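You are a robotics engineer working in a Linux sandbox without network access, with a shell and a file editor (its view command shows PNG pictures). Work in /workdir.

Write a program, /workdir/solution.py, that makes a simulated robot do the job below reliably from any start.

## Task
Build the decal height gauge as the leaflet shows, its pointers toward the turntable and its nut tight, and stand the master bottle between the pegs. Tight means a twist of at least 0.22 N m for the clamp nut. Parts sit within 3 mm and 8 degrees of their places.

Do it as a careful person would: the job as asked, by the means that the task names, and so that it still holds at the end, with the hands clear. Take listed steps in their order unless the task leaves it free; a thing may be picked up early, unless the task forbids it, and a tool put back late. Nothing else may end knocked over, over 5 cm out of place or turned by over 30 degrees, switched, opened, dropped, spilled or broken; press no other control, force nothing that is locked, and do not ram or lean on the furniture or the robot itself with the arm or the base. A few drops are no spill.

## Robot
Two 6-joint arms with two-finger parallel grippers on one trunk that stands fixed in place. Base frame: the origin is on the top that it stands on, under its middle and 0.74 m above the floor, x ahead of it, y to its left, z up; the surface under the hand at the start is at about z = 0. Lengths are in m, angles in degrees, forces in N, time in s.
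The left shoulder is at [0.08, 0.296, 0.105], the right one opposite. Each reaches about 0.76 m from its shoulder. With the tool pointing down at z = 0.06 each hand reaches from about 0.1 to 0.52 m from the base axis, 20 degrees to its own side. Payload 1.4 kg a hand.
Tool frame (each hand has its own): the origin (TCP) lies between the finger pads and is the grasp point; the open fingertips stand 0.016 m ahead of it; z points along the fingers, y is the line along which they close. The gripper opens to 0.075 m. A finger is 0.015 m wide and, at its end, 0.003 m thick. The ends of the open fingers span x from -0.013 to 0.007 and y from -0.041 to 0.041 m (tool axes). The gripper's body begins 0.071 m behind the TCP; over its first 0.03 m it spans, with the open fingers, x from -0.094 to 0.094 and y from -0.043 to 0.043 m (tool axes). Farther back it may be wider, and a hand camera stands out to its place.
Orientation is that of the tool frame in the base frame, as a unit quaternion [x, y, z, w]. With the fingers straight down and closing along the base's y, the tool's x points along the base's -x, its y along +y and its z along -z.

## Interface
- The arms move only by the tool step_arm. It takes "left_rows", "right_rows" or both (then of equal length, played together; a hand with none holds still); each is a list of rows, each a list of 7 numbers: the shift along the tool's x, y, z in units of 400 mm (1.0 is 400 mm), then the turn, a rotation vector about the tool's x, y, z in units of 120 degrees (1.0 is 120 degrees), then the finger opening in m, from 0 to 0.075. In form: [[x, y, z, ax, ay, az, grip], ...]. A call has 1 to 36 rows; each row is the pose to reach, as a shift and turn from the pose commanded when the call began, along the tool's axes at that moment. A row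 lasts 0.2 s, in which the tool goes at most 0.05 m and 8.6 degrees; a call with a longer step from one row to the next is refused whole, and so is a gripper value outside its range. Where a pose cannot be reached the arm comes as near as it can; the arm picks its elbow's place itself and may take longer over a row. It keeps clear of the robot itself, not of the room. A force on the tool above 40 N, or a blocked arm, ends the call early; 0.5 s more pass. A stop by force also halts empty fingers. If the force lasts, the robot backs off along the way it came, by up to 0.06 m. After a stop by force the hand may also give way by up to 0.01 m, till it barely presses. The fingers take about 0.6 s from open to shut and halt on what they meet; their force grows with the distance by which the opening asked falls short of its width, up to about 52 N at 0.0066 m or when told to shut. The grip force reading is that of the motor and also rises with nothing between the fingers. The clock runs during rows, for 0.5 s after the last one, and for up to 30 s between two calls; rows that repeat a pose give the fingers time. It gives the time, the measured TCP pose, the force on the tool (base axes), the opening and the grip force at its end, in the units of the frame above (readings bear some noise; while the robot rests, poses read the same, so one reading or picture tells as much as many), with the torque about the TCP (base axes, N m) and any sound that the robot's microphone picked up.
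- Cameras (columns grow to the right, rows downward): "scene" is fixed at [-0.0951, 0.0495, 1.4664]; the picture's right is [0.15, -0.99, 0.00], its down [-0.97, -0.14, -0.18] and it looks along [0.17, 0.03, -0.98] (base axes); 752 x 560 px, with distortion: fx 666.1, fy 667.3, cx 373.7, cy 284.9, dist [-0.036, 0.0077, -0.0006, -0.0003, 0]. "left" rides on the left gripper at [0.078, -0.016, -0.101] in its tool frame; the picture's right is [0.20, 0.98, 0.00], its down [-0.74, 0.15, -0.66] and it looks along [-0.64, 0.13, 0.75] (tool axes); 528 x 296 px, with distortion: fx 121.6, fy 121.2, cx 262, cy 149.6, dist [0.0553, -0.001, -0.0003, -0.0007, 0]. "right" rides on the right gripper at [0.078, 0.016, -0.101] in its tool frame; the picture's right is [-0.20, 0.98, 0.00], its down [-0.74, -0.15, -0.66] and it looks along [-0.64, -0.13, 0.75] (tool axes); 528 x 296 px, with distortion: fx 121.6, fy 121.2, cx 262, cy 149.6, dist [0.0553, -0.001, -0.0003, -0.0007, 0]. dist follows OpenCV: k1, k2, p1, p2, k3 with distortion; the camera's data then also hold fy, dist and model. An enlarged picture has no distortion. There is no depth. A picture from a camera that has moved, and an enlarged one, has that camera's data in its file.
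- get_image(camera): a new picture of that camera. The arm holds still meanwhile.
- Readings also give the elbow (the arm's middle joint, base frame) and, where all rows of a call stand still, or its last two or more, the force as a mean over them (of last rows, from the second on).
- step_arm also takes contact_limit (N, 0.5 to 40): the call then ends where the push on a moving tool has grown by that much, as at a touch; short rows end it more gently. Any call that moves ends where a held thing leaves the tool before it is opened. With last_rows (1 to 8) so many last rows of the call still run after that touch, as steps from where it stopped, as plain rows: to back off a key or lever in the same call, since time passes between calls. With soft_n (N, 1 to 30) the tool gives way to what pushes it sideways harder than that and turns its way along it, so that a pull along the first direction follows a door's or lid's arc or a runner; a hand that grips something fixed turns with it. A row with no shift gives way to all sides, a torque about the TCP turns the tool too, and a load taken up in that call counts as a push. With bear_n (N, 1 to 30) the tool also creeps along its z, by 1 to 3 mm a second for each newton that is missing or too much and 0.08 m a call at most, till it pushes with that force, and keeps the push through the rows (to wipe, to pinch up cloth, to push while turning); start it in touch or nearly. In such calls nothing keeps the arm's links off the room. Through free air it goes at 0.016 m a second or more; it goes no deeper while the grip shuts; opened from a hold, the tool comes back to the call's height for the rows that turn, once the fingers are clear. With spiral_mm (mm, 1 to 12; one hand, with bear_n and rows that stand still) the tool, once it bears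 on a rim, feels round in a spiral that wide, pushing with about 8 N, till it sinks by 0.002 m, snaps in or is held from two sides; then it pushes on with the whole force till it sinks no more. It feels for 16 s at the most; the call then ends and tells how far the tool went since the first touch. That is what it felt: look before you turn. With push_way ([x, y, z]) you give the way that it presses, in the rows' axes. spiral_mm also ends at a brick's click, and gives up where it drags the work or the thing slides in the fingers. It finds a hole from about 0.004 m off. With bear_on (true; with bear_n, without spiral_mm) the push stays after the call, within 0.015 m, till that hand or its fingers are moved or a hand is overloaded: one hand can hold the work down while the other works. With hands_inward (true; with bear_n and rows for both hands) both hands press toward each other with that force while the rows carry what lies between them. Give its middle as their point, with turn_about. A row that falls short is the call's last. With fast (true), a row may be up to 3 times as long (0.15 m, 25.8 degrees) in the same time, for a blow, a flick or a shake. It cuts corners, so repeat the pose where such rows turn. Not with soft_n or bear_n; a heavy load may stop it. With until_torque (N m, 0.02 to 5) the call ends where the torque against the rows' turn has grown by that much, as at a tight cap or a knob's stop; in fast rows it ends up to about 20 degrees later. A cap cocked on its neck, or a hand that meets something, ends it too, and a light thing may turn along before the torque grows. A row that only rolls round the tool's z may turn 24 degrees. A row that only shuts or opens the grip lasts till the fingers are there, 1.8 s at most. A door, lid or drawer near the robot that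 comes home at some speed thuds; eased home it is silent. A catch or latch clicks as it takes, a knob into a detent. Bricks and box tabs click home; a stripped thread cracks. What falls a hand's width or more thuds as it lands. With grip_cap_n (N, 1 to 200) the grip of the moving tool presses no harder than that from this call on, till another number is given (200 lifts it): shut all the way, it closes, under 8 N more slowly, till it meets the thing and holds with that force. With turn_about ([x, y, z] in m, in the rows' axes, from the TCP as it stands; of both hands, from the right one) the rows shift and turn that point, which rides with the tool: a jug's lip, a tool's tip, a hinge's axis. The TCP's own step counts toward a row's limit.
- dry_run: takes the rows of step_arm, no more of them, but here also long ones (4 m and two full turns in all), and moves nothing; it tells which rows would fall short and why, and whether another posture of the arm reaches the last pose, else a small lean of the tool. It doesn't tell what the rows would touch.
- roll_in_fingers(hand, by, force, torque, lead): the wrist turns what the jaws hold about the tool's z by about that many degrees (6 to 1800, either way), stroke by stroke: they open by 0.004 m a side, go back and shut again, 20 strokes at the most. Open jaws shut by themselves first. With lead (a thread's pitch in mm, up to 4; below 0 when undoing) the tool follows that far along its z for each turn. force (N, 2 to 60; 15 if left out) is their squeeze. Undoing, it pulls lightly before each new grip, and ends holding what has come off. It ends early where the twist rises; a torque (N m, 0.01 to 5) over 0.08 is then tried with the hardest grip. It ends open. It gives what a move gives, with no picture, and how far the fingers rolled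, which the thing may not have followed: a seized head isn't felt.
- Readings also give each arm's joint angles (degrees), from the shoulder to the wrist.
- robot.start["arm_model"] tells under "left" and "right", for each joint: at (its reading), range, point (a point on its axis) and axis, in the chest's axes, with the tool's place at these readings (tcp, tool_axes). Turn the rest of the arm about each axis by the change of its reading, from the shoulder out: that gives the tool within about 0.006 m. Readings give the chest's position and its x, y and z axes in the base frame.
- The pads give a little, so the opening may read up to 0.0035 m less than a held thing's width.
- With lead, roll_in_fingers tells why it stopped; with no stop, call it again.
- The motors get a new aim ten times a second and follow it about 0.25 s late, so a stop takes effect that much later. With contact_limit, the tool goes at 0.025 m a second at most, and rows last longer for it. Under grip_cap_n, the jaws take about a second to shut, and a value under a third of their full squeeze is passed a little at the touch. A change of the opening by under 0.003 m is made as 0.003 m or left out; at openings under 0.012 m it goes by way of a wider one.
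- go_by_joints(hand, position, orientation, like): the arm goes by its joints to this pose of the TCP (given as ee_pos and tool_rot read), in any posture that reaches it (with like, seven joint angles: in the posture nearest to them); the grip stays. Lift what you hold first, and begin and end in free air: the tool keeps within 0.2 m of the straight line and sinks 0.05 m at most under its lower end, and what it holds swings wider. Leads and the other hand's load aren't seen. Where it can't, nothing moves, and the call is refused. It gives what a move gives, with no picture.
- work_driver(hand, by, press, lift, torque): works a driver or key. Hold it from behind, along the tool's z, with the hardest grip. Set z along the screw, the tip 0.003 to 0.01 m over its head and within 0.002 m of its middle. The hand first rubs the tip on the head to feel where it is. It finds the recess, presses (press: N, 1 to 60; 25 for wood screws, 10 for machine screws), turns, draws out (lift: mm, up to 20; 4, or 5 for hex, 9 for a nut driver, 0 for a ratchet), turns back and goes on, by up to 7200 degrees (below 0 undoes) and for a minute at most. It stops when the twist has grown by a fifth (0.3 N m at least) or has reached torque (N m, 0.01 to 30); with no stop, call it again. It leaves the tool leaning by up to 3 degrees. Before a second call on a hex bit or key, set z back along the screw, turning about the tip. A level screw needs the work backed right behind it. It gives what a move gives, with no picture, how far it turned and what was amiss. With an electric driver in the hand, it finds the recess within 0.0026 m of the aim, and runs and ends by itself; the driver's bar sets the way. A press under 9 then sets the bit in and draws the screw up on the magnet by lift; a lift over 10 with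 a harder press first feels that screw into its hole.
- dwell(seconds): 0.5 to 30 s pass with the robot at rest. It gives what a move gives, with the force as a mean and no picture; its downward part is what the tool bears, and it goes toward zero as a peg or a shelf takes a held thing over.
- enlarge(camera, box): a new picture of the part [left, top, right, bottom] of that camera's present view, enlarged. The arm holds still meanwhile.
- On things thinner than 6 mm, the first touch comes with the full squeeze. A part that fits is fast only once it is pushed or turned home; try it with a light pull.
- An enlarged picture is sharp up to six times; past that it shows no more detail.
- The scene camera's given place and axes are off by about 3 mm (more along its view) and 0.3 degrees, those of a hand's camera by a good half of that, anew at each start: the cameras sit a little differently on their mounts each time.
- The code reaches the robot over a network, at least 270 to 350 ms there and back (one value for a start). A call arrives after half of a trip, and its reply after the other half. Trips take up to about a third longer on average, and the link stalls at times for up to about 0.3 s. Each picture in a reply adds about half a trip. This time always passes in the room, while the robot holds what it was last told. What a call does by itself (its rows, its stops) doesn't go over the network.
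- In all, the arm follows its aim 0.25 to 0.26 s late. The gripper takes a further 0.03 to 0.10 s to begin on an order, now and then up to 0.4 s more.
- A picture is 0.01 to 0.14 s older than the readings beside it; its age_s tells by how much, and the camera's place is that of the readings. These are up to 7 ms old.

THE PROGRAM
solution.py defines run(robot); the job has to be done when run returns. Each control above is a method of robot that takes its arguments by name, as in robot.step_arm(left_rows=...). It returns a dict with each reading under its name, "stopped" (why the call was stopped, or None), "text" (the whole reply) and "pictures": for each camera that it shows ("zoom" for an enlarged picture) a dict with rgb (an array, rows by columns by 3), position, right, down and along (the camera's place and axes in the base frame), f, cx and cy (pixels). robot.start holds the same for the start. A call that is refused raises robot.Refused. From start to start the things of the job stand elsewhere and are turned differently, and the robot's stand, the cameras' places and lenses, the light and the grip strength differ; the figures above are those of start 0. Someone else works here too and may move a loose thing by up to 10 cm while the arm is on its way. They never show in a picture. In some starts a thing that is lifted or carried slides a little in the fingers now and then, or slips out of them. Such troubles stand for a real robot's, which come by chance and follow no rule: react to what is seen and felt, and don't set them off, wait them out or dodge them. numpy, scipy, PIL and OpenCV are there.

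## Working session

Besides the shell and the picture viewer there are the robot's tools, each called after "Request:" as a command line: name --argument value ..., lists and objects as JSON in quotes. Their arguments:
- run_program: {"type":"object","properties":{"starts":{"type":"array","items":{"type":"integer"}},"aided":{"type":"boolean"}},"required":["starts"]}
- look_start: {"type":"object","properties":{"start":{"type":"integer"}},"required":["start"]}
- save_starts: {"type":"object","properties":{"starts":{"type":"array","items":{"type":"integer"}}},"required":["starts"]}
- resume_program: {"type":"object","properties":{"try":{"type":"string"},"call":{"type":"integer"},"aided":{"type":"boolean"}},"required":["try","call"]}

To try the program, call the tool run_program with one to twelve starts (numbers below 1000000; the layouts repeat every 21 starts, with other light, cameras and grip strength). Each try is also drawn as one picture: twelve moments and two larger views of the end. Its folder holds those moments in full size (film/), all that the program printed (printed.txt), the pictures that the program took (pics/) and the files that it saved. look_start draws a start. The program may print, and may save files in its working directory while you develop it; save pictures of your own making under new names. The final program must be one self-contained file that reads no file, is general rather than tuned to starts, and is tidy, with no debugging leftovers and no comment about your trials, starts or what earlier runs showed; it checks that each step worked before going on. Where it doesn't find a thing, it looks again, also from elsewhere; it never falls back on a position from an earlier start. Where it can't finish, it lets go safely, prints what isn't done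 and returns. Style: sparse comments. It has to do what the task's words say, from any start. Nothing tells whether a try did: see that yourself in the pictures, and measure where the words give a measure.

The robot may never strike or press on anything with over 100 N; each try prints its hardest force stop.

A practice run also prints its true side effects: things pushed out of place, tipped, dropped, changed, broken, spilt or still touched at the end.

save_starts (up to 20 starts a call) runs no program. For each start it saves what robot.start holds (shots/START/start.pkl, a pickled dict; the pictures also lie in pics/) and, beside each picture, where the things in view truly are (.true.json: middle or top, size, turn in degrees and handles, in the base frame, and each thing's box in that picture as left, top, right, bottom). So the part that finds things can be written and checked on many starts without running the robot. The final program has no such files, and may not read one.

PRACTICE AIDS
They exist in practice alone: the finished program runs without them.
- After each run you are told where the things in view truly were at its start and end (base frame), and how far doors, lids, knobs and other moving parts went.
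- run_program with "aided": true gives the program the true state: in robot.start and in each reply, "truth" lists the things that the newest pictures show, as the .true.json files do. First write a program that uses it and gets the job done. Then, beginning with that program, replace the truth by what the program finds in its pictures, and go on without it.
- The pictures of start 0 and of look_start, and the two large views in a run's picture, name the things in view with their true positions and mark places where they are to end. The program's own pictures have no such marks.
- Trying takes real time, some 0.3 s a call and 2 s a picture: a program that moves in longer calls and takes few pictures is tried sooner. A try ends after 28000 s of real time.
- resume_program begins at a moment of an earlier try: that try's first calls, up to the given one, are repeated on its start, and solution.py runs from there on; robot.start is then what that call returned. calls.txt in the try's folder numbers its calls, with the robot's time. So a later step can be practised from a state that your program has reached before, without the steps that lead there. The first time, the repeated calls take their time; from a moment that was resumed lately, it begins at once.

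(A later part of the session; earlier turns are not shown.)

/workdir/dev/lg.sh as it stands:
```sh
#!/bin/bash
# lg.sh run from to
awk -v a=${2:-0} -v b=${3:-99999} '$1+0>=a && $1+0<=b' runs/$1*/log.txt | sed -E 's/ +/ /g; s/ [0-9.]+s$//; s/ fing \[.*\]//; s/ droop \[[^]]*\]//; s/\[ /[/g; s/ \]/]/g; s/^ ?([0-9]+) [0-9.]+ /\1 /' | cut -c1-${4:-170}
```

Request:
run_program --starts '[0,1,3,7]' --aided true

```text
start 0: the program ran to its end; ended at 1563 s after 653 calls; force stops 0; side effects: none; picture: runs/025_start0/film.png
truly, at the start (base frame, m): bronze bush middle [0.125, 0.001, 0.011], turned -69.0 degrees; thrust bearing middle [0.291, 0.355, 0.006], turned -179.0 degrees; turntable cross middle [0.193, 0.535, 0.007], turned -11.0 degrees; centring peg middle [0.38, 0.553, 0.017], turned -90.0 degrees; centring peg middle [0.38, 0.508, 0.017], turned -90.0 degrees; centring peg middle [0.38, 0.463, 0.017], turned -90.0 degrees; centring peg middle [0.385, 0.382, 0.014], turned 50.0 degrees; square column middle [0.446, 0.103, 0.103], turned -75.0 degrees; yellow spacer middle [0.14, 0.136, 0.008], turned -124.0 degrees; yellow pointer middle [0.29, -0.053, 0.006], turned -169.0 degrees; green spacer middle [0.415, 0.219, 0.014], turned -153.0 degrees; green pointer middle [0.397, -0.197, 0.006], turned -147.0 degrees; orange spacer middle [0.031, -0.16, 0.023], turned 29.0 degrees; orange pointer middle [0.284, 0.026, 0.006], turned -168.0 degrees; purple spacer middle [0.473, -0.038, 0.01], turned 8.0 degrees; purple pointer middle [0.404, -0.103, 0.006], turned -180.0 degrees
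truly, at the end (base frame, m): thrust bearing middle [0.295, 0.22, 0.018], turned 151.0 degrees; turntable cross middle [0.295, 0.22, 0.03], turned -83.0 degrees; centring peg middle [0.322, 0.253, 0.039], turned -130.0 degrees; centring peg middle [0.33, 0.193, 0.039], turned -128.0 degrees; centring peg middle [0.262, 0.246, 0.039], turned -128.0 degrees; centring peg middle [0.269, 0.186, 0.039], turned -49.0 degrees; square column middle [0.295, 0.112, 0.116], turned -89.0 degrees; yellow pointer middle [0.319, 0.112, 0.059], turned -180.0 degrees; green spacer middle [0.295, 0.113, 0.079], turned -142.0 degrees; green pointer middle [0.319, 0.112, 0.099], turned -180.0 degrees; orange spacer middle [0.294, 0.112, 0.128], turned 119.0 degrees; orange pointer middle [0.319, 0.112, 0.156], turned -180.0 degrees; purple spacer middle [0.295, 0.112, 0.172], turned 21.0 degrees; purple pointer middle [0.319, 0.111, 0.188], turned 177.0 degrees; thick washer middle [0.295, 0.112, 0.198], turned 108.0 degrees; master bottle middle [0.298, 0.219, 0.141], turned -123.0 degrees
the orange pointer does not go home
nut tightened; the motors read 0.57 N m
DONE

start 1: the program ran to its end; ended at 1967 s after 761 calls; force stops 0; side effects: none; picture: runs/025_start1/film.png
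truly, at the start (base frame, m): bronze bush middle [0.297, 0.68, 0.011], turned 120.0 degrees; thrust bearing middle [0.314, 0.411, 0.006], turned -20.0 degrees; turntable cross middle [0.084, 0.478, 0.007], turned 120.0 degrees; centring peg middle [0.334, 0.645, 0.014], turned -82.0 degrees; centring peg middle [0.38, 0.558, 0.017], turned -90.0 degrees; centring peg middle [0.38, 0.513, 0.017], turned -90.0 degrees; centring peg middle [0.38, 0.468, 0.017], turned -90.0 degrees; square column middle [0.319, -0.187, 0.103], turned 83.0 degrees; yellow spacer middle [0.419, 0.18, 0.008], turned 5.0 degrees; yellow pointer middle [0.266, -0.016, 0.006], turned -173.0 degrees; green spacer middle [0.377, -0.196, 0.014], turned 34.0 degrees; green pointer middle [0.363, -0.121, 0.006], turned 179.0 degrees; orange spacer middle [0.158, 0.092, 0.023], turned 17.0 degrees; orange pointer middle [0.268, 0.046, 0.006], turned -161.0 degrees; purple spacer middle [0.468, -0.155, 0.01], turned -17.0 degrees; purple pointer middle [0.373, -0.061, 0.006], turned -166.0 degrees
truly, at the end (base frame, m): bronze bush middle [0.287, 0.19, 0.023], turned 1.0 degrees; thrust bearing middle [0.393, 0.001, 0.006], turned 168.0 degrees; turntable cross middle [0.084, 0.478, 0.007], turned 120.0 degrees; centring peg middle [0.334, 0.645, 0.014], turned -82.0 degrees; centring peg middle [0.38, 0.558, 0.017], turned -90.0 degrees; centring peg middle [0.38, 0.513, 0.017], turned -90.0 degrees; centring peg middle [0.38, 0.468, 0.017], turned -90.0 degrees; square column middle [0.319, -0.187, 0.103], turned 83.0 degrees; yellow spacer middle [0.419, 0.18, 0.008], turned 5.0 degrees; yellow pointer middle [0.266, -0.016, 0.006], turned -173.0 degrees; green spacer middle [0.377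, -0.196, 0.014], turned 34.0 degrees; green pointer middle [0.363, -0.121, 0.006], turned 179.0 degrees; orange spacer middle [0.154, 0.092, 0.023], turned 17.0 degrees; orange pointer middle [0.306, 0.082, 0.006], turned -158.0 degrees; purple spacer middle [0.468, -0.155, 0.01], turned -17.0 degrees; purple pointer middle [0.373, -0.061, 0.006], turned -166.0 degrees
the bush is not on its seat
the bearing does not go home
the bearing does not go home
the bearing does not go home
the bearing does not go home
the bearing does not go home
the bearing does not go home
the bearing does not go home
the bearing does not go home
the bearing does not go home
the bearing does not go home
the bearing does not go home
the bearing does not go home
Trouble('the bearing could not be fitted')

start 3: the program ran to its end; ended at 185 s after 110 calls; force stops 0; side effects: none; picture: runs/025_start3/film.png
truly, at the start (base frame, m): bronze bush middle [0.629, 0.442, 0.011], turned 64.0 degrees; thrust bearing middle [0.529, 0.291, 0.006], turned -61.0 degrees; turntable cross middle [0.632, 0.113, 0.007], turned 85.0 degrees; centring peg middle [0.695, 0.369, 0.017], turned -135.0 degrees; centring peg middle [0.663, 0.338, 0.017], turned -135.0 degrees; centring peg middle [0.631, 0.306, 0.017], turned -135.0 degrees; centring peg middle [0.599, 0.274, 0.017], turned -135.0 degrees; square column middle [0.467, 0.328, 0.103], turned 134.0 degrees; yellow spacer middle [0.265, 0.098, 0.008], turned 39.0 degrees; yellow pointer middle [0.224, -0.018, 0.006], turned -39.0 degrees; green spacer middle [0.535, 0.166, 0.014], turned -126.0 degrees; green pointer middle [0.072, -0.117, 0.006], turned 143.0 degrees; orange spacer middle [0.211, 0.209, 0.023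], turned -72.0 degrees; orange pointer middle [0.272, 0.025, 0.006], turned 137.0 degrees; purple spacer middle [0.196, -0.156, 0.01], turned -20.0 degrees; purple pointer middle [0.162, -0.039, 0.006], turned 123.0 degrees
truly, at the end (base frame, m): bronze bush middle [0.399, 0.194, 0.023], turned 36.0 degrees; thrust bearing middle [0.4, 0.194, 0.018], turned -76.0 degrees; turntable cross middle [0.632, 0.113, 0.007], turned 85.0 degrees; centring peg middle [0.695, 0.369, 0.017], turned -135.0 degrees; centring peg middle [0.663, 0.338, 0.017], turned -135.0 degrees; centring peg middle [0.631, 0.306, 0.017], turned -135.0 degrees; centring peg middle [0.599, 0.274, 0.017], turned -135.0 degrees; square column middle [0.467, 0.328, 0.103], turned 134.0 degrees; yellow spacer middle [0.265, 0.098, 0.008], turned 39.0 degrees; yellow pointer middle [0.224, -0.018, 0.006], turned -39.0 degrees; green spacer middle [0.535, 0.166, 0.014], turned -126.0 degrees; green pointer middle [0.072, -0.117, 0.006], turned 143.0 degrees; orange spacer middle [0.211, 0.209, 0.023], turned -72.0 degrees; orange pointer middle [0.272, 0.025, 0.006], turned 137.0 degrees; purple spacer middle [0.196, -0.156, 0.01], turned -20.0 degrees; purple pointer middle [0.162, -0.039, 0.006], turned 123.0 degrees
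no way to move the cross
no way to move the cross
no way to move the cross
no way to move the cross
no way to move the cross
no way to move the cross
no way to move the cross
no way to move the cross
no way to move the cross
no way to move the cross
no way to move the cross
no way to move the cross
no way to move the cross
no way to move the cross
Trouble('the cross could not be fitted')

start 7: the program ran to its end; ended at 1436 s after 629 calls; force stops 0; side effects: none; picture: runs/025_start7/film.png
truly, at the start (base frame, m): bronze bush middle [0.1, 0.157, 0.011], turned 96.0 degrees; thrust bearing middle [0.13, 0.009, 0.006], turned 124.0 degrees; turntable cross middle [0.265, 0.054, 0.007], turned -167.0 degrees; centring peg middle [0.384, 0.238, 0.014], turned 14.0 degrees; centring peg middle [0.38, 0.158, 0.017], turned -90.0 degrees; centring peg middle [0.38, 0.113, 0.017], turned -90.0 degrees; centring peg middle [0.38, 0.068, 0.017], turned -90.0 degrees; square column middle [0.435, -0.212, 0.103], turned 124.0 degrees; yellow spacer middle [0.128, -0.145, 0.008], turned -106.0 degrees; yellow pointer middle [0.27, -0.408, 0.006], turned 166.0 degrees; green spacer middle [0.351, -0.514, 0.014], turned 23.0 degrees; green pointer middle [0.261, -0.549, 0.006], turned 162.0 degrees; orange spacer middle [0.464, -0.485, 0.023], turned -12.0 degrees; orange pointer middle [0.33, -0.319, 0.006], turned 172.0 degrees; purple spacer middle [0.422, -0.103, 0.01], turned -130.0 degrees; purple pointer middle [0.241, -0.478, 0.006], turned 169.0 degrees
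truly, at the end (base frame, m): turntable cross middle [0.294, -0.131, 0.03], turned 180.0 degrees; centring peg middle [0.324, -0.161, 0.039], turned 14.0 degrees; centring peg middle [0.265, -0.1, 0.039], turned -120.0 degrees; centring peg middle [0.324, -0.101, 0.039], turned -118.0 degrees; centring peg middle [0.264, -0.161, 0.039], turned -124.0 degrees; square column middle [0.295, -0.238, 0.116], turned 93.0 degrees; yellow pointer middle [0.319, -0.237, 0.059], turned -177.0 degrees; green pointer middle [0.32, -0.237, 0.099], turned -177.0 degrees; orange spacer middle [0.295, -0.238, 0.128], turned 33.0 degrees; orange pointer middle [0.32, -0.237, 0.156], turned -178.0 degrees; purple spacer middle [0.296, -0.238, 0.172], turned -160.0 degrees; purple pointer middle [0.32, -0.239, 0.188], turned 179.0 degrees; thick washer middle [0.295, -0.239, 0.198], turned 137.0 degrees; master bottle middle [0.294, -0.131, 0.141], turned 11.0 degrees; clamp nut middle [0.295, -0.238, 0.213], turned -136.0 degrees; gauge leaflet middle [0.618, -0.309, 0.133], turned -94.0 degrees
the hand met something beside the yellow pointer
the right arm was stopped on its way
nut tightened; the motors read 0.58 N m
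the bottle did not come up
DONE
```

```bash
cd /workdir; dev/lg.sh 025_start1 0 140 200 | head -150
```

```text
9 see scene z2.6
18 see left z2.7
27 see right z2.7
40 see scene z2.6
40 found plate [290.6 235.2 -0.] up 1.0
40 found leaflet [511. 97.3 -0.3] up 1.0
40 found bottle [521. 454.2 -0.] up 1.0
40 found rack [373.9 543.4 -0.] up 1.0
40 found holder [413.9 83.8 0.] up 1.0
40 found yellow pointer [234.4 -15.4 -0.] up 1.0
40 found green pointer [331.7 -118.1 -0.] up 1.0
40 found orange pointer [237.7 42.5 0.] up 1.0
40 found purple pointer [341.5 -63.2 0.] up 1.0
40 found yellow spacer [412.3 185.4 -0.] up 1.0
40 found green spacer [370.4 -193.1 -0.] up 1.0
40 found orange spacer [150.8 96.4 0.] up 1.0
40 found purple spacer [462.1 -151.8 -0.] up 1.0
40 found bush [289.5 689. -0.] up 1.0
40 found cross [75.1 486. 0.] up 1.0
40 found nut [464.3 -12.3 -0.] up 1.0
40 found peg 1 [373.5 565.5 3.] up 1.0
40 found peg 2 [373.5 519.9 3.] up 1.0
40 found peg 3 [373.5 474.5 3.] up 1.0
40 found peg 4 [326.7 653. 0.] up 1.0
40 found column [314. -185.6 0.] up 1.0
41 travel left [25.1 -5.3 28.9 81.5 12.2 29.4]
42 travel right [74.3 7.6 18.4 78.8 -25.9 -34.4]
51 see scene z2.6 plate 0.72/0.7
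51 found washer [434.5 313.6 -0.] up 1.0
60 see left z2.7 plate 0.56/0.6; cross 0.39/1.0
60 found bearing [311. 414.6 -0.] up 1.0
60 == bush
61 see scene z2.8
62 see scene z2.9 plate 0.90/0.1
63 travel right [22.3 10.8 -13.6 77.3 -0.9 -0.8]
63 pick left grip 0 tilt 20 cost 0.1 short 0 
64 travel left [56.4 30.5 -7.9 49.5 1.7 -0.7]
65 see left z1.9 bush 0.78/1.0 e=[-3.9 4.8 0.1]t0
66 see left z5.5 bush 0.79/1.0 e=[-3.6 4.5 0.1]t0
67 glide err [-0.1 -0.1 -0.1] 0.1 pay 0.0 F [1.1, 0.6, 0.2]
68 see left z6.0 bush 0.87/1.0 e=[-3.3 4.6 0.1]t0
69 glide err [-0.5 0.4 -0.4] 0.3 pay 0.0 F [0.3, 0.4, 0.5]
70 held gap 18.8 off [0. -0. -0.4] [-0. -0. 0.]
71 glide err [-0.4 0.5 -0.5] 0.1 pay 0.2 F [0.5, -0.1, -1.1]
72 travel left [-25.7 -9.9 35.4 47.7 -0.7 4.6]
73 see left z1.7 plate 0.60/0.7; bush 0.60/0.8 e=[-2.4 1.6 1.2]t1
74 glide err [-0.2 -0.2 1.] 0.2 pay 0.2 F [0.7, -0.6, -0.4]
75 see left z6.0 plate 0.76/0.1; bush 0.89/0.9 e=[-2.5 1.4 0.8]t1
76 glide err [-1. -0.5 0.1] 0.4 pay 0.2 F [-1.3, 0.5, -1.0]
77 see left z6.0 plate 0.76/0.1; bush 0.88/0.8 e=[-2.9 1.1 0.9]t1
78 glide err [0.6 0.7 -0.] 0.2 pay 0.2 F [0.1, -1.2, 0.3]
79 see left z6.0 plate 0.75/0.1; bush 0.88/0.8 e=[-2.4 1.6 0.6]t1
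80 sink to 16.0: from [-0.1 0.1 26.] [-0. -0.1 0.] got [-1. -0.7 16.3] [-0.1 0.1 0.1] True F [-1.2, 0.0, -0.9]
85 sink to -1.5: from [-1. -0.7 16.3] [-0.1 0.1 0.1] got [-6.8 3. 2.1] [0.9 1.4 0.6] False F [-0.1, 1.3, 1.9]
87 see left z1.6 plate 0.61/0.6; bush 0.72/0.8 e=[-2.4 2.2 1.4]t3
88 glide err [-0. 0.4 -0.2] 0.1 pay 0.2 F [0.7, -0.8, -1.1]
89 see left z6.0 plate 0.76/0.1; bush 0.89/0.8 e=[-2.7 1.1 1.]t1
90 sink to 16.0: from [-0.8 -0.4 25.4] [-0.1 0.1 0.1] got [-0.9 -0.1 16.3] [-0.1 0.1 0.3] True F [0.2, 1.3, -0.3]
95 sink to -1.5: from [-0.9 -0.1 16.3] [-0.1 0.1 0.3] got [-7.2 2.9 2.1] [0.8 1.6 0.6] False F [0.8, 1.5, 1.2]
97 see left z1.6 plate 0.59/0.6; bush 0.79/0.8 e=[0.1 0.9 -0.8]t2
98 glide err [-0.2 0.2 -0.] 0.1 pay 0.2 F [1.2, -0.7, -0.2]
99 see left z6.0 plate 0.72/0.1; bush 0.73/0.8 e=[0.6 -0. -0.9]t5
100 sink to 16.0: from [-0.5 -0.2 25.5] [1.1 -0.7 -0.] got [-0.5 -0.4 15.9] [0. -0. -0.] True F [-0.6, -0.7, 0.1]
101 sink to -1.5: from [-0.5 -0.4 15.9] [0. -0. -0.] got [-5.9 0.4 -0.1] [0.3 1.3 0.5] True F [-2.3, 2.7, -0.2]
103 see left z4.9 plate 0.66/0.1; bush 0.54/0.6 e=[0.7 -4.6 -2.3]t0
105 see left z5.4 plate 0.76/0.1; bush 0.46/0.6 e=[1.3 -2.5 -3.1]t0
105 ** the bush is not on its seat
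106 see scene z2.9 plate 0.80/0.4
107 see scene z2.9 plate 0.80/0.0
107 pick left grip 0 tilt 0 cost 0.3 short 0 
108 travel left [-17.4 7.6 18.4 64.8 -4.9 -14.9]
109 see left z2.1 plate 0.58/0.9; bush 0.64/0.6 e=[-0.1 -1.7 -6.5]t0
110 see left z5.9 plate 0.18/0.1; bush 0.51/0.9 e=[-0.4 -0.6 -1.9]t0
111 glide err [-1.8 -0.4 10.5] 0.7 pay 0.0 F [-0.8, 1.6, 6.9]
112 see left z6.0 plate 0.19/0.0; bush 0.59/0.9 e=[-1. 0.2 -1.2]t0
113 glide err [-1.7 -0.3 13.8] 0.9 pay 0.0 F [1.5, 2.1, 12.2]
114 glide err [-1.6 -0.2 13.9] 0.8 pay 0.0 F [-1.2, 2.0, 10.1]
115 glide err [-1.7 -0.1 13.9] 0.9 pay 0.0 F [-0.3, 2.2, 13.8]
116 held gap 18.6 off [-1.1 0. 13.5] [-0. 0.4 -0.]
117 glide err [0.1 1.1 -5.] 0.8 pay 0.3 F [-0.3, -0.4, -0.9]
118 travel left [-25.7 7.2 16.1 67.3 0.4 4.1]
119 see left z1.9 plate 0.62/0.7; bush 0.62/0.9 e=[-2.1 -0. 1.4]t6
120 glide err [-0.3 0.4 -4.] 0.7 pay 0.4 F [0.7, 0.5, -0.5]
121 see left z6.0 plate 0.86/0.1; bush 0.53/0.9 e=[-2.3 -0.2 0.5]t6
122 glide err [-0.3 -0.2 -2.9] 0.4 pay 0.4 F [-0.6, -0.3, -0.5]
123 see left z6.0 plate 0.84/0.1; bush 0.56/0.9 e=[-1.9 0.3 0.7]t6
124 sink to 16.0: from [0.4 -0.5 23.1] [-0.3 0.2 -0.] got [-0.3 -0.4 14.1] [-0.3 0.1 0.] True F [-0.2, -0.4, -1.2]
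125 sink to -1.5: from [-0.3 -0.4 14.1] [-0.3 0.1 0.] got [0.5 -1.6 1.2] [-0.2 -0. -0.5] True F [-0.4, 0.4, 1.7]
127 see left z5.3 plate 0.71/0.1; bush 0.61/0.9 e=[-0.5 -0.8 -2.2]t0
129 see left z6.0 plate 0.70/0.1; bush 0.67/0.8 e=[-0.8 -0.6 -1.9]t0
129 == bearing
130 see scene z2.9 plate 0.59/0.2; bush 0.39/0.9
131 see scene z2.9
131 pick left grip 0 tilt 10 cost 0.1 short 0 
132 travel left [21.9 4.5 27.6 49.3 0.5 7.7]
133 see left z1.9 plate 0.58/0.2; bearing 0.61/1.0 e=[-2.3 0.9 0.]t0
134 see left z4.3 plate 0.74/0.0; bearing 0.59/1.0 e=[-2.4 0.8 0.1]t0
135 glide err [-0.2 -0.4 -1.6] 0.2 pay 0.0 F [-1.7, -0.3, -0.3]
136 see left z4.8 bearing 0.72/1.0 e=[-2.4 0.9 0.2]t0
137 glide err [-0.1 -0.1 -1.1] 0.1 pay 0.0 F [-1.6, -0.9, -1.1]
138 held gap 42.9 off [-0.3 -0. -1.] [0. -0. 0.]
139 glide err [-1.8 -0.3 -2.2] 0.4 pay 0.2 F [-1.1, -0.6, -2.0]
140 travel left [-25. 0.7 26.2 55.5 -0.7 6.2]
 File "solution.py", line 2180, in run
 W.build(); print('DONE')
 ~~~~~~~^^
 File "solution.py", line 1999, in build
 self.fit_part(self.things[name])
 ~~~~~~~~~~~~~^^^^^^^^^^^^^^^^^^^
 File "solution.py", line 2134, in fit_part
 return super().fit_part(thing)
 ~~~~~~~~~~~~~~~~^^^^^^^
 File "solution.py", line 1887, in fit_part
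 raise Trouble(f'the {thing.name} could not be fitted')
<run_path>.Trouble: the bearing could not be fitted
```

View /workdir/runs/025_start0/film.png

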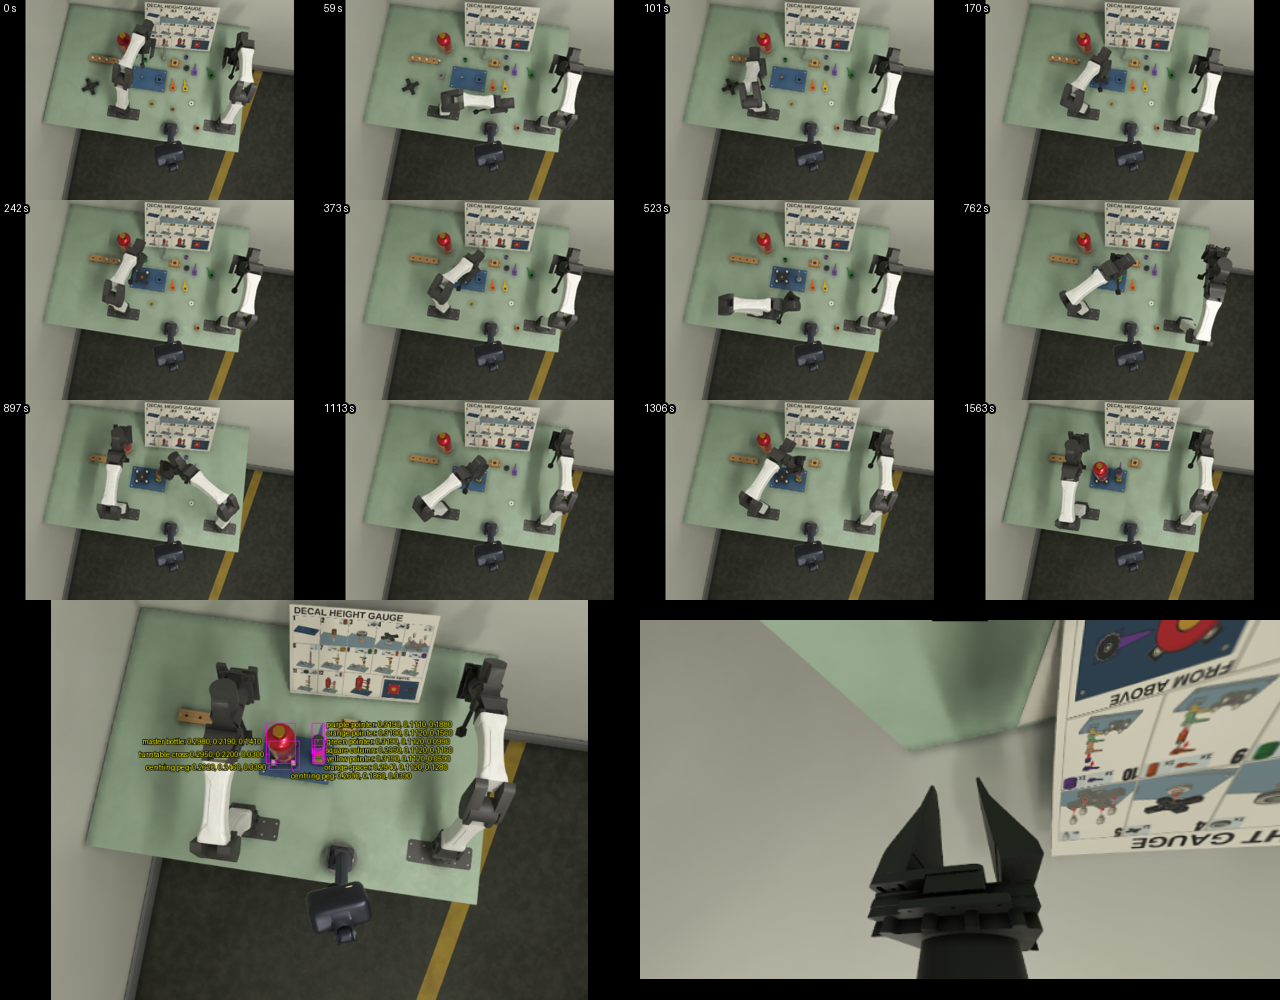

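```bash
cd /workdir; ls runs/025_start1/ov | head -20; python dev/mont.py 2 1 runs/025_start1/ov/0075.jpg runs/025_start1/ov/0073.jpg runs/025_start1/ov/0051.jpg 2>&1 | tail -1; cat dev/mont.py
```

```text
0009.jpg
0018.jpg
0027.jpg
0040.jpg
0051.jpg
0060.jpg
0061.jpg
0062.jpg
0065.jpg
0066.jpg
0068.jpg
0073.jpg
0075.jpg
0077.jpg
0079.jpg
0087.jpg
0089.jpg
0097.jpg
0099.jpg
0103.jpg
import sys,cv2,numpy as np
def mont(ims,cols,out='/tmp/v.png',scale=1.0):
    ims=[cv2.imread(i) if isinstance(i,str) else i for i in ims]
    h=max(i.shape[0] for i in ims); w=max(i.shape[1] for i in ims)
    rows=(len(ims)+cols-1)//cols
    M=np.zeros((rows*h,cols*w,3),np.uint8)
    for k,i in enumerate(ims): M[k//cols*h:k//cols*h+i.shape[0],k%cols*w:k%cols*w+i.shape[1]]=i
    if scale!=1: M=cv2.resize(M,None,fx=scale,fy=scale,interpolation=cv2.INTER_AREA if scale<1 else cv2.INTER_CUBIC)
    cv2.imwrite(out,M)
if __name__=='__main__':
    mont(sys.argv[3:],int(sys.argv[1]),scale=float(sys.argv[2]))
```

View /workdir/runs/025_start1/ov/0040.jpg

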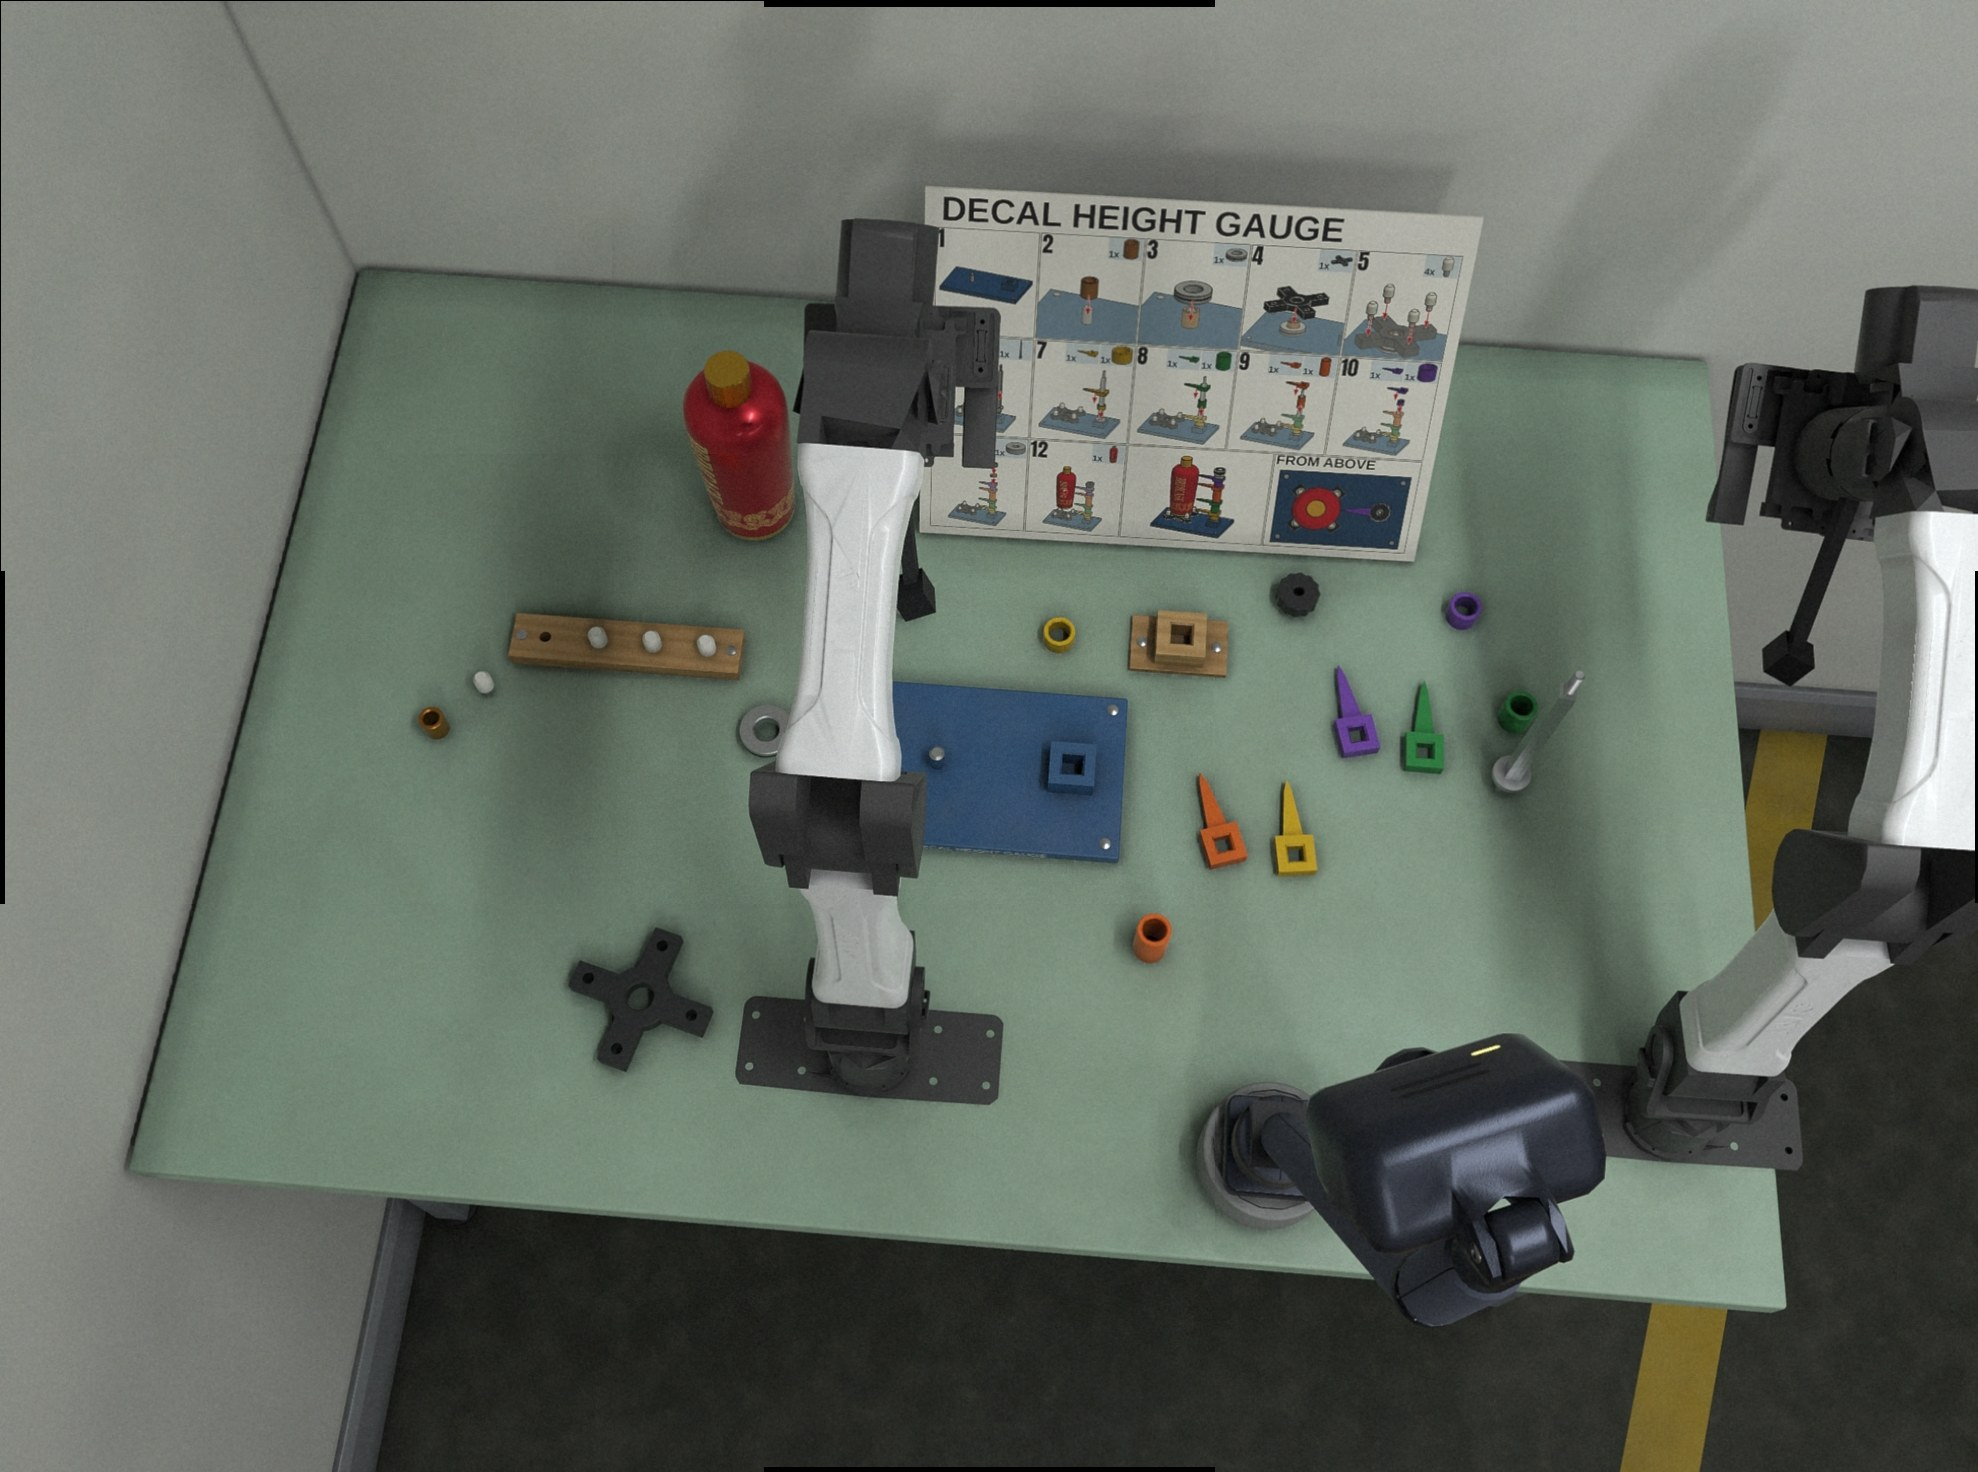

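```bash
cd /workdir; grep -n '\*\*\|!!' runs/025_start7/log.txt | cut -c1-260; echo; grep -n '\*\*\|!!' runs/025_start0/log.txt | cut -c1-260; echo; grep '==\| pick ' runs/025_start0/log.txt | cut -c1-100; grep found runs/025_start3/log.txt | head -30
```

```text
272: 292  593.8   !! step_arm None ["right hand out of reach, approached as far as the arm can: row 3 (row 3: the arm would meet the robot's body; short by 0.008 m and 0.0 degrees)"]
275: 294  595.5   !! step_arm None ["right hand out of reach, approached as far as the arm can: row 1 (row 1: the arm would meet the robot's body; short by 0.005 m and 1.0 degrees)"]
277: 294  595.5 **  the hand met something beside the yellow pointer
281: 298  602.3   !! step_arm None ["right hand out of reach, approached as far as the arm can: row 16 (row 16: the arm would meet the robot's body; short by 0.009 m and 0.0 degrees)"]
282: 298  602.3 **  the right arm was stopped on its way
301: 317  647.5   !! step_arm None ['heard: thud']
530: 568 1309.5   !! step_arm stopped in row 15 (right hand): the torque grew by the amount asked; the commanded pose is now the measured one []
535: 575 1320.2 **  nut tightened; the motors read 0.58 N m
548: 587 1347.6   !! step_arm stopped in row 11 (left hand): the held thing left the tool; the commanded pose is now the measured one []
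550: 587 1347.6 **  the bottle did not come up
589: 628 1432.0 **  DONE

249: 260  547.1   !! step_arm None ['heard: thud']
406: 429  981.5 **  the orange pointer does not go home
569: 616 1490.7   !! step_arm stopped in row 13 (left hand): the torque grew by the amount asked; the commanded pose is now the measured one []
574: 623 1500.8 **  nut tightened; the motors read 0.57 N m
603: 652 1559.2 **  DONE

  33   31.9 == bush
  36   42.9  pick left grip 0 tilt 10 cost 0.1 short 0 
  54   84.3 == bearing
  56   84.3  pick left grip 0 tilt 10 cost 0.0 short 0 
  74  125.2 == cross
  76  125.2  pick left grip 0 tilt 10 cost 0.2 short 0 
  94  168.1 == peg 1
  96  168.1  pick left grip 0 tilt 10 cost 0.1 short 0 
 114  213.3 == peg 2
 116  213.3  pick left grip 0 tilt 10 cost 0.1 short 0 
 134  258.7 == peg 3
 136  258.7  pick left grip 0 tilt 10 cost 0.0 short 0 
 142  265.5  pick left grip 0 tilt 10 cost 0.0 short 0 
 148  270.3  pick left grip 0 tilt 10 cost 0.0 short 0 
 168  316.6 == peg 4
 170  316.6  pick left grip 0 tilt 0 cost 0.3 short 0 
 216  446.1 == column
 218  446.1  pick left grip 0 tilt 47 cost 1.7 short 0 
 242  501.4 == yellow spacer
 244  501.4  pick left grip 0 tilt 35 cost 4.2 short 98 
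 263  550.7 == yellow pointer
 265  550.7  pick left grip 0 tilt 47 cost 5.1 short 66 
 284  601.0 == green spacer
 286  601.0  pick left grip 0 tilt 35 cost 2.8 short 65 
 305  651.1 == green pointer
 308  656.5  pick right grip 0 tilt 0 cost 6.5 short 0 relay
 327  697.7  pick left grip 0 tilt 35 cost 3.5 short 42 
 352  761.0 == orange spacer
 354  761.0  pick left grip 0 tilt 35 cost 1.2 short 13 
 375  820.6 == orange pointer
 377  820.6  pick left grip 0 tilt 42 cost 2.2 short 0 
 385  836.9  pick right grip 2 tilt 47 cost 7.1 short 0 
 443 1014.4  pick left grip 0 tilt 42 cost 2.0 short 0 
 462 1062.0 == purple spacer
 464 1062.0  pick left grip 0 tilt 35 cost 0.7 short 0 
 485 1117.7 == purple pointer
 487 1117.7  pick left grip 0 tilt 47 cost 2.4 short 0 
 506 1162.5 == washer
 508 1162.5  pick left grip 0 tilt 35 cost 0.5 short 0 
 530 1214.8 == nut
 532 1214.8  pick left grip 0 tilt 35 cost 0.5 short 0 
 550 1257.2 == clamp
 623 1500.8 == bottle
 624 1500.8  pick left grip 0 tilt 42 cost 0.8 short 0 
   9    0.0     found plate [374.3 163.8  -0. ] up 1.0
   9    0.0     found leaflet [ 425.1 -117.5    0.1] up 1.0
   9    0.0     found bottle [478.4  55.   -0. ] up 1.0
   9    0.0     found rack [649.6 321.9  -0. ] up 1.0
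   9    0.0     found holder [354.6 -26.   -0. ] up 1.0
   9    0.0     found yellow pointer [244.1 -30.6   0. ] up 1.0
   9    0.0     found green pointer [ 54.2 -98.4   0. ] up 1.0
   9    0.0     found orange pointer [256.   44.8  -0. ] up 1.0
   9    0.0     found purple pointer [150.3 -14.5  -0. ] up 1.0
   9    0.0     found yellow spacer [267.3 100.3  -0. ] up 1.0
   9    0.0     found green spacer [536.7 167.3  -0. ] up 1.0
   9    0.0     found purple spacer [ 196.9 -152.1   -0. ] up 1.0
   9    0.0     found bush [632.4 442.9   0. ] up 1.0
   9    0.0     found cross [633.2 113.9  -0. ] up 1.0
   9    0.0     found nut [ 322.8 -132.7   -0. ] up 1.0
   9    0.0     found washer [ 269.9 -179.1   -0. ] up 1.0
   9    0.0     found peg 1 [634.1 306.2   3. ] up 1.0
   9    0.0     found peg 2 [602.1 274.6   3. ] up 1.0
   9    0.0     found peg 3 [666.2 337.9   3. ] up 1.0
   9    0.0     found peg 4 [698.3 369.5   3. ] up 1.0
  22   19.0     found bearing [531.4 292.4  -0. ] up 1.0
  22   19.0     found column [470.8 329.1  -0. ] up 1.0
  33   33.7     found orange spacer [213. 211.   0.] up 1.0
```

```bash
cd /workdir; dev/lg.sh 025_start7 280 318 190; echo ....; dev/lg.sh 025_start7 576 630 190
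```

```text
280 see right z1.7 plate 0.82/0.3; yellow pointer 0.78/0.9 e=[-3.4 1.1 0.3]y0.0t1
281 glide err [-0.4 -0.1 -0.4] 0.2 pay 0.2 F [-1.4, -1.6, -0.7]
282 see right z3.0 plate 0.66/0.1; yellow pointer 0.82/0.9 e=[-2.7 0.8 -0.5]y-0.2t0
283 sink to -1.5: from [-1.4 0. 3.5] [-0.2 0.3 -0.2] got [0.8 -0.1 0.1] [-0.1 -0.2 0.1] True F [-0.2, -1.3, -0.9]
285 see right z2.6 plate 0.75/0.2; yellow pointer 0.83/1.0 e=[-2.5 0.7 0.1]y0.1t0
287 see scene z2.7 plate 0.77/0.7
288 see scene z2.5 plate 0.95/0.2
288 pick right grip 0 tilt 35 cost 3.8 short 82 
289 travel right [62.9 -27.4 57.1 25.8 -0.7 2.8]
290 see right z1.7 plate 0.81/0.3; yellow pointer 0.84/1.0 e=[-2.5 0.7 0.1]y0.1t0
291 see right z2.8 plate 0.72/0.2; yellow pointer 0.85/1.0 e=[-2.5 0.6 0.1]y0.2t0
292 !! step_arm None ["right hand out of reach, approached as far as the arm can: row 3 (row 3: the arm would meet the robot's body; short by 0.008 m and 0.0 degrees)"]
292 glide err [0.9 1.4 10.9] 1.1 pay 0.0 F [0.0, -0.3, 1.5]
293 see right z3.2 plate 0.72/0.1; yellow pointer 0.82/1.0 e=[-2.5 0.6 0.]y0.3t0
294 !! step_arm None ["right hand out of reach, approached as far as the arm can: row 1 (row 1: the arm would meet the robot's body; short by 0.005 m and 1.0 degrees)"]
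294 glide err [-0. -0.4 13.3] 0.6 pay 0.0 F [-0.8, -0.6, 2.3]
294 ** the hand met something beside the yellow pointer
296 see scene z2.7 plate 0.78/0.8
297 see scene z2.5 plate 0.95/0.2
297 pick right grip 0 tilt 47 cost 4.1 short 66 
298 !! step_arm None ["right hand out of reach, approached as far as the arm can: row 16 (row 16: the arm would meet the robot's body; short by 0.009 m and 0.0 degrees)"]
298 ** the right arm was stopped on its way
299 see scene z2.7 plate 0.77/0.8
300 see scene z2.5 plate 0.94/0.2
300 pick right grip 0 tilt 28 cost 4.5 short 87 
302 travel right [63. -20.9 51.6 30.4 -1.1 2.9]
303 see right z1.7 plate 0.80/0.3; yellow pointer 0.86/1.0 e=[-2.5 0.6 0.1]y0.3t0
304 see right z2.8 plate 0.74/0.2; yellow pointer 0.90/1.0 e=[-2.5 0.6 0.1]y0.3t0
305 glide err [0.5 1.4 0.5] 0.2 pay 0.0 F [-0.1, 0.2, -0.3]
306 see right z3.2 plate 0.70/0.1; yellow pointer 0.76/1.0 e=[-2.5 0.6 0.1]y0.3t0
307 glide err [0.7 -0. -0.6] 0.1 pay 0.0 F [0.9, -0.2, 0.3]
308 held gap 29.0 off [0. 0. -0.7] [0. -0.1 0.]
309 glide err [-0.1 0.6 1.] 0.2 pay 0.2 F [0.5, -0.3, 0.0]
310 travel right [17.6 -14.5 -3.8 80.1 -7.7 14.6]
311 see right z1.6 plate 0.86/0.2; column 0.74/0.7 e=[-1.4 0.5 -0.1]y-0.6t0; yellow pointer 0.83/0.9 e=[-0.8 0.2 1.]y0.5t2
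312 glide err [0. -0.6 -0.1] 0.2 pay 0.2 F [-0.1, 1.2, -1.0]
313 see right z3.0 column 0.76/0.3 e=[-1.5 0.5 -0.1]y-0.7t0; yellow pointer 0.85/0.9 e=[-0.5 0.6 0.6]y0.2t0
314 sink to 160.0: from [-0.5 -1. 169.7] [-0.2 -0. -0.1] got [0. -0.3 159.3] [-0. 0.2 -0.] True F [-0.1, -0.4, -0.3]
315 sink to 133.0: from [0. -0.3 159.3] [-0. 0.2 -0.] got [0. -0.6 132.4] [0.1 -0.1 -0.4] True F [-0.9, 0.2, -2.7]
316 sink to 87.4: from [0. -0.6 132.4] [0.1 -0.1 -0.4] got [-0.3 -0.3 86.1] [-0. 0. 0.] True F [0.7, 0.9, -0.2]
317 !! step_arm None ['heard: thud']
318 see right z2.9 plate 0.83/0.2; yellow pointer 0.86/0.7 e=[-1.4 0.7 0.5]y0.3t0
....
576 see scene z2.5 plate 0.84/0.2
578 travel right [0.2 19.7 -41.8 46.9 0.3 -0.1]
578 pick left grip 0 tilt 57 cost 1.2 short 0 
579 travel left [-35.1 2.8 0.4 26.5 2.3 -0.5]
580 see left z1.6 bottle 0.79/0.4
581 see left z2.6 bottle 0.71/0.3
582 glide err [-0.7 0.7 0.4] 0.1 pay 0.0 F [-1.3, 1.8, -2.2]
583 see left z3.3 bottle 0.67/0.3
584 glide err [-0.1 0.4 3.2] 0.4 pay 0.0 F [0.3, 0.3, 0.3]
585 glide err [-0.6 1. -0.2] 0.3 pay 0.0 F [1.1, 0.5, 1.0]
586 held gap 33.8 off [-0.8 0. 0.8] [-0. -0.2 -0.]
587 !! step_arm stopped in row 11 (left hand): the held thing left the tool; the commanded pose is now the measured one []
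587 glide err [9.7 -5.4 37.7] 7.4 pay 3.9 F [1.2, -0.6, 0.0]
587 ** the bottle did not come up
590 see scene z2.3 plate 0.84/0.3
590 found bottle [456.1 35. -0.] up 1.0
591 see scene z2.5 plate 0.88/0.2
593 travel left [0.3 13.6 -1.9 30.7 -1.5 2.3]
593 pick right grip 0 tilt 57 cost 1.3 short 0 
594 travel right [38.1 15.9 -12.9 32. 6. -1.9]
595 see right z1.6 bottle 0.86/0.4
596 see right z2.6 bottle 0.73/0.3
597 glide err [-3. 8.3 19.2] 3.2 pay 0.0 F [2.1, 0.4, 3.1]
598 see right z2.9 bottle 0.77/0.2
599 glide err [-4.9 1.3 5.5] 0.7 pay 0.0 F [0.3, 0.0, -0.4]
600 glide err [-4.6 0.7 0.5] 0.3 pay 0.0 F [0.9, 0.6, -0.4]
601 glide err [-5.1 1. -0.7] 0.5 pay 0.0 F [0.8, 0.2, -0.1]
602 held gap 33.9 off [-2.2 0. 2.] [-0. -0.4 0.]
603 glide err [-7. 0.3 -6.5] 2.0 pay 5.3 F [-3.0, -1.2, -6.6]
604 travel right [42.7 -28.1 14.9 46.6 -9.2 7.6]
605 see right z1.3 bottle 0.82/0.5
606 see right z1.3 bottle 0.84/0.6
607 glide err [-1.7 2.3 7.4] 0.9 pay 6.0 F [-0.3, 0.3, -5.3]
608 see right z1.3 rack 0.34/0.8; bottle 0.84/0.6
609 see right z1.3 rack 0.35/0.8; bottle 0.84/0.6
610 glide err [0.3 2.9 10.7] 1.2 pay 5.9 F [0.4, -0.2, -4.0]
611 see right z1.3 bottle 0.86/0.6
612 see right z1.3 bottle 0.83/0.6
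613 glide err [-0.4 1.2 7.4] 0.9 pay 5.8 F [0.9, -1.4, -5.3]
614 see right z1.3 bottle 0.84/0.6
615 see right z1.3 bottle 0.83/0.6
616 glide err [-0.2 -0.3 6.1] 0.7 pay 5.8 F [0.5, -1.0, -5.8]
617 see right z1.3 bottle 0.82/0.6
618 see right z1.3 bottle 0.81/0.6
619 glide err [0.2 0.7 5.8] 0.6 pay 5.8 F [-0.2, -0.2, -3.7]
620 see right z1.3 bottle 0.84/0.6
621 see right z1.3 bottle 0.85/0.6
622 glide err [0.2 0.1 3.1] 0.3 pay 5.8 F [0.6, -0.9, -6.2]
623 sink to 10.0: from [0.6 1. 23.2] [0.3 -0.1 -0.1] got [-0.3 -0.6 11.6] [0.2 -0. -0.1] True F [-0.4, -0.7, -4.7]
624 sink to -1.5: from [-0.3 -0.6 11.6] [0.2 -0. -0.1] got [0.3 0.4 0.8] [0.1 -0.3 0.] True F [1.6, -0.4, -5.3]
626 see right z1.3 bottle 0.88/0.4
628 see right z1.3 bottle 0.86/0.5
628 ** DONE
629 travel right [-0.1 -2. -19.5 20.1 -1.4 0.3]
```

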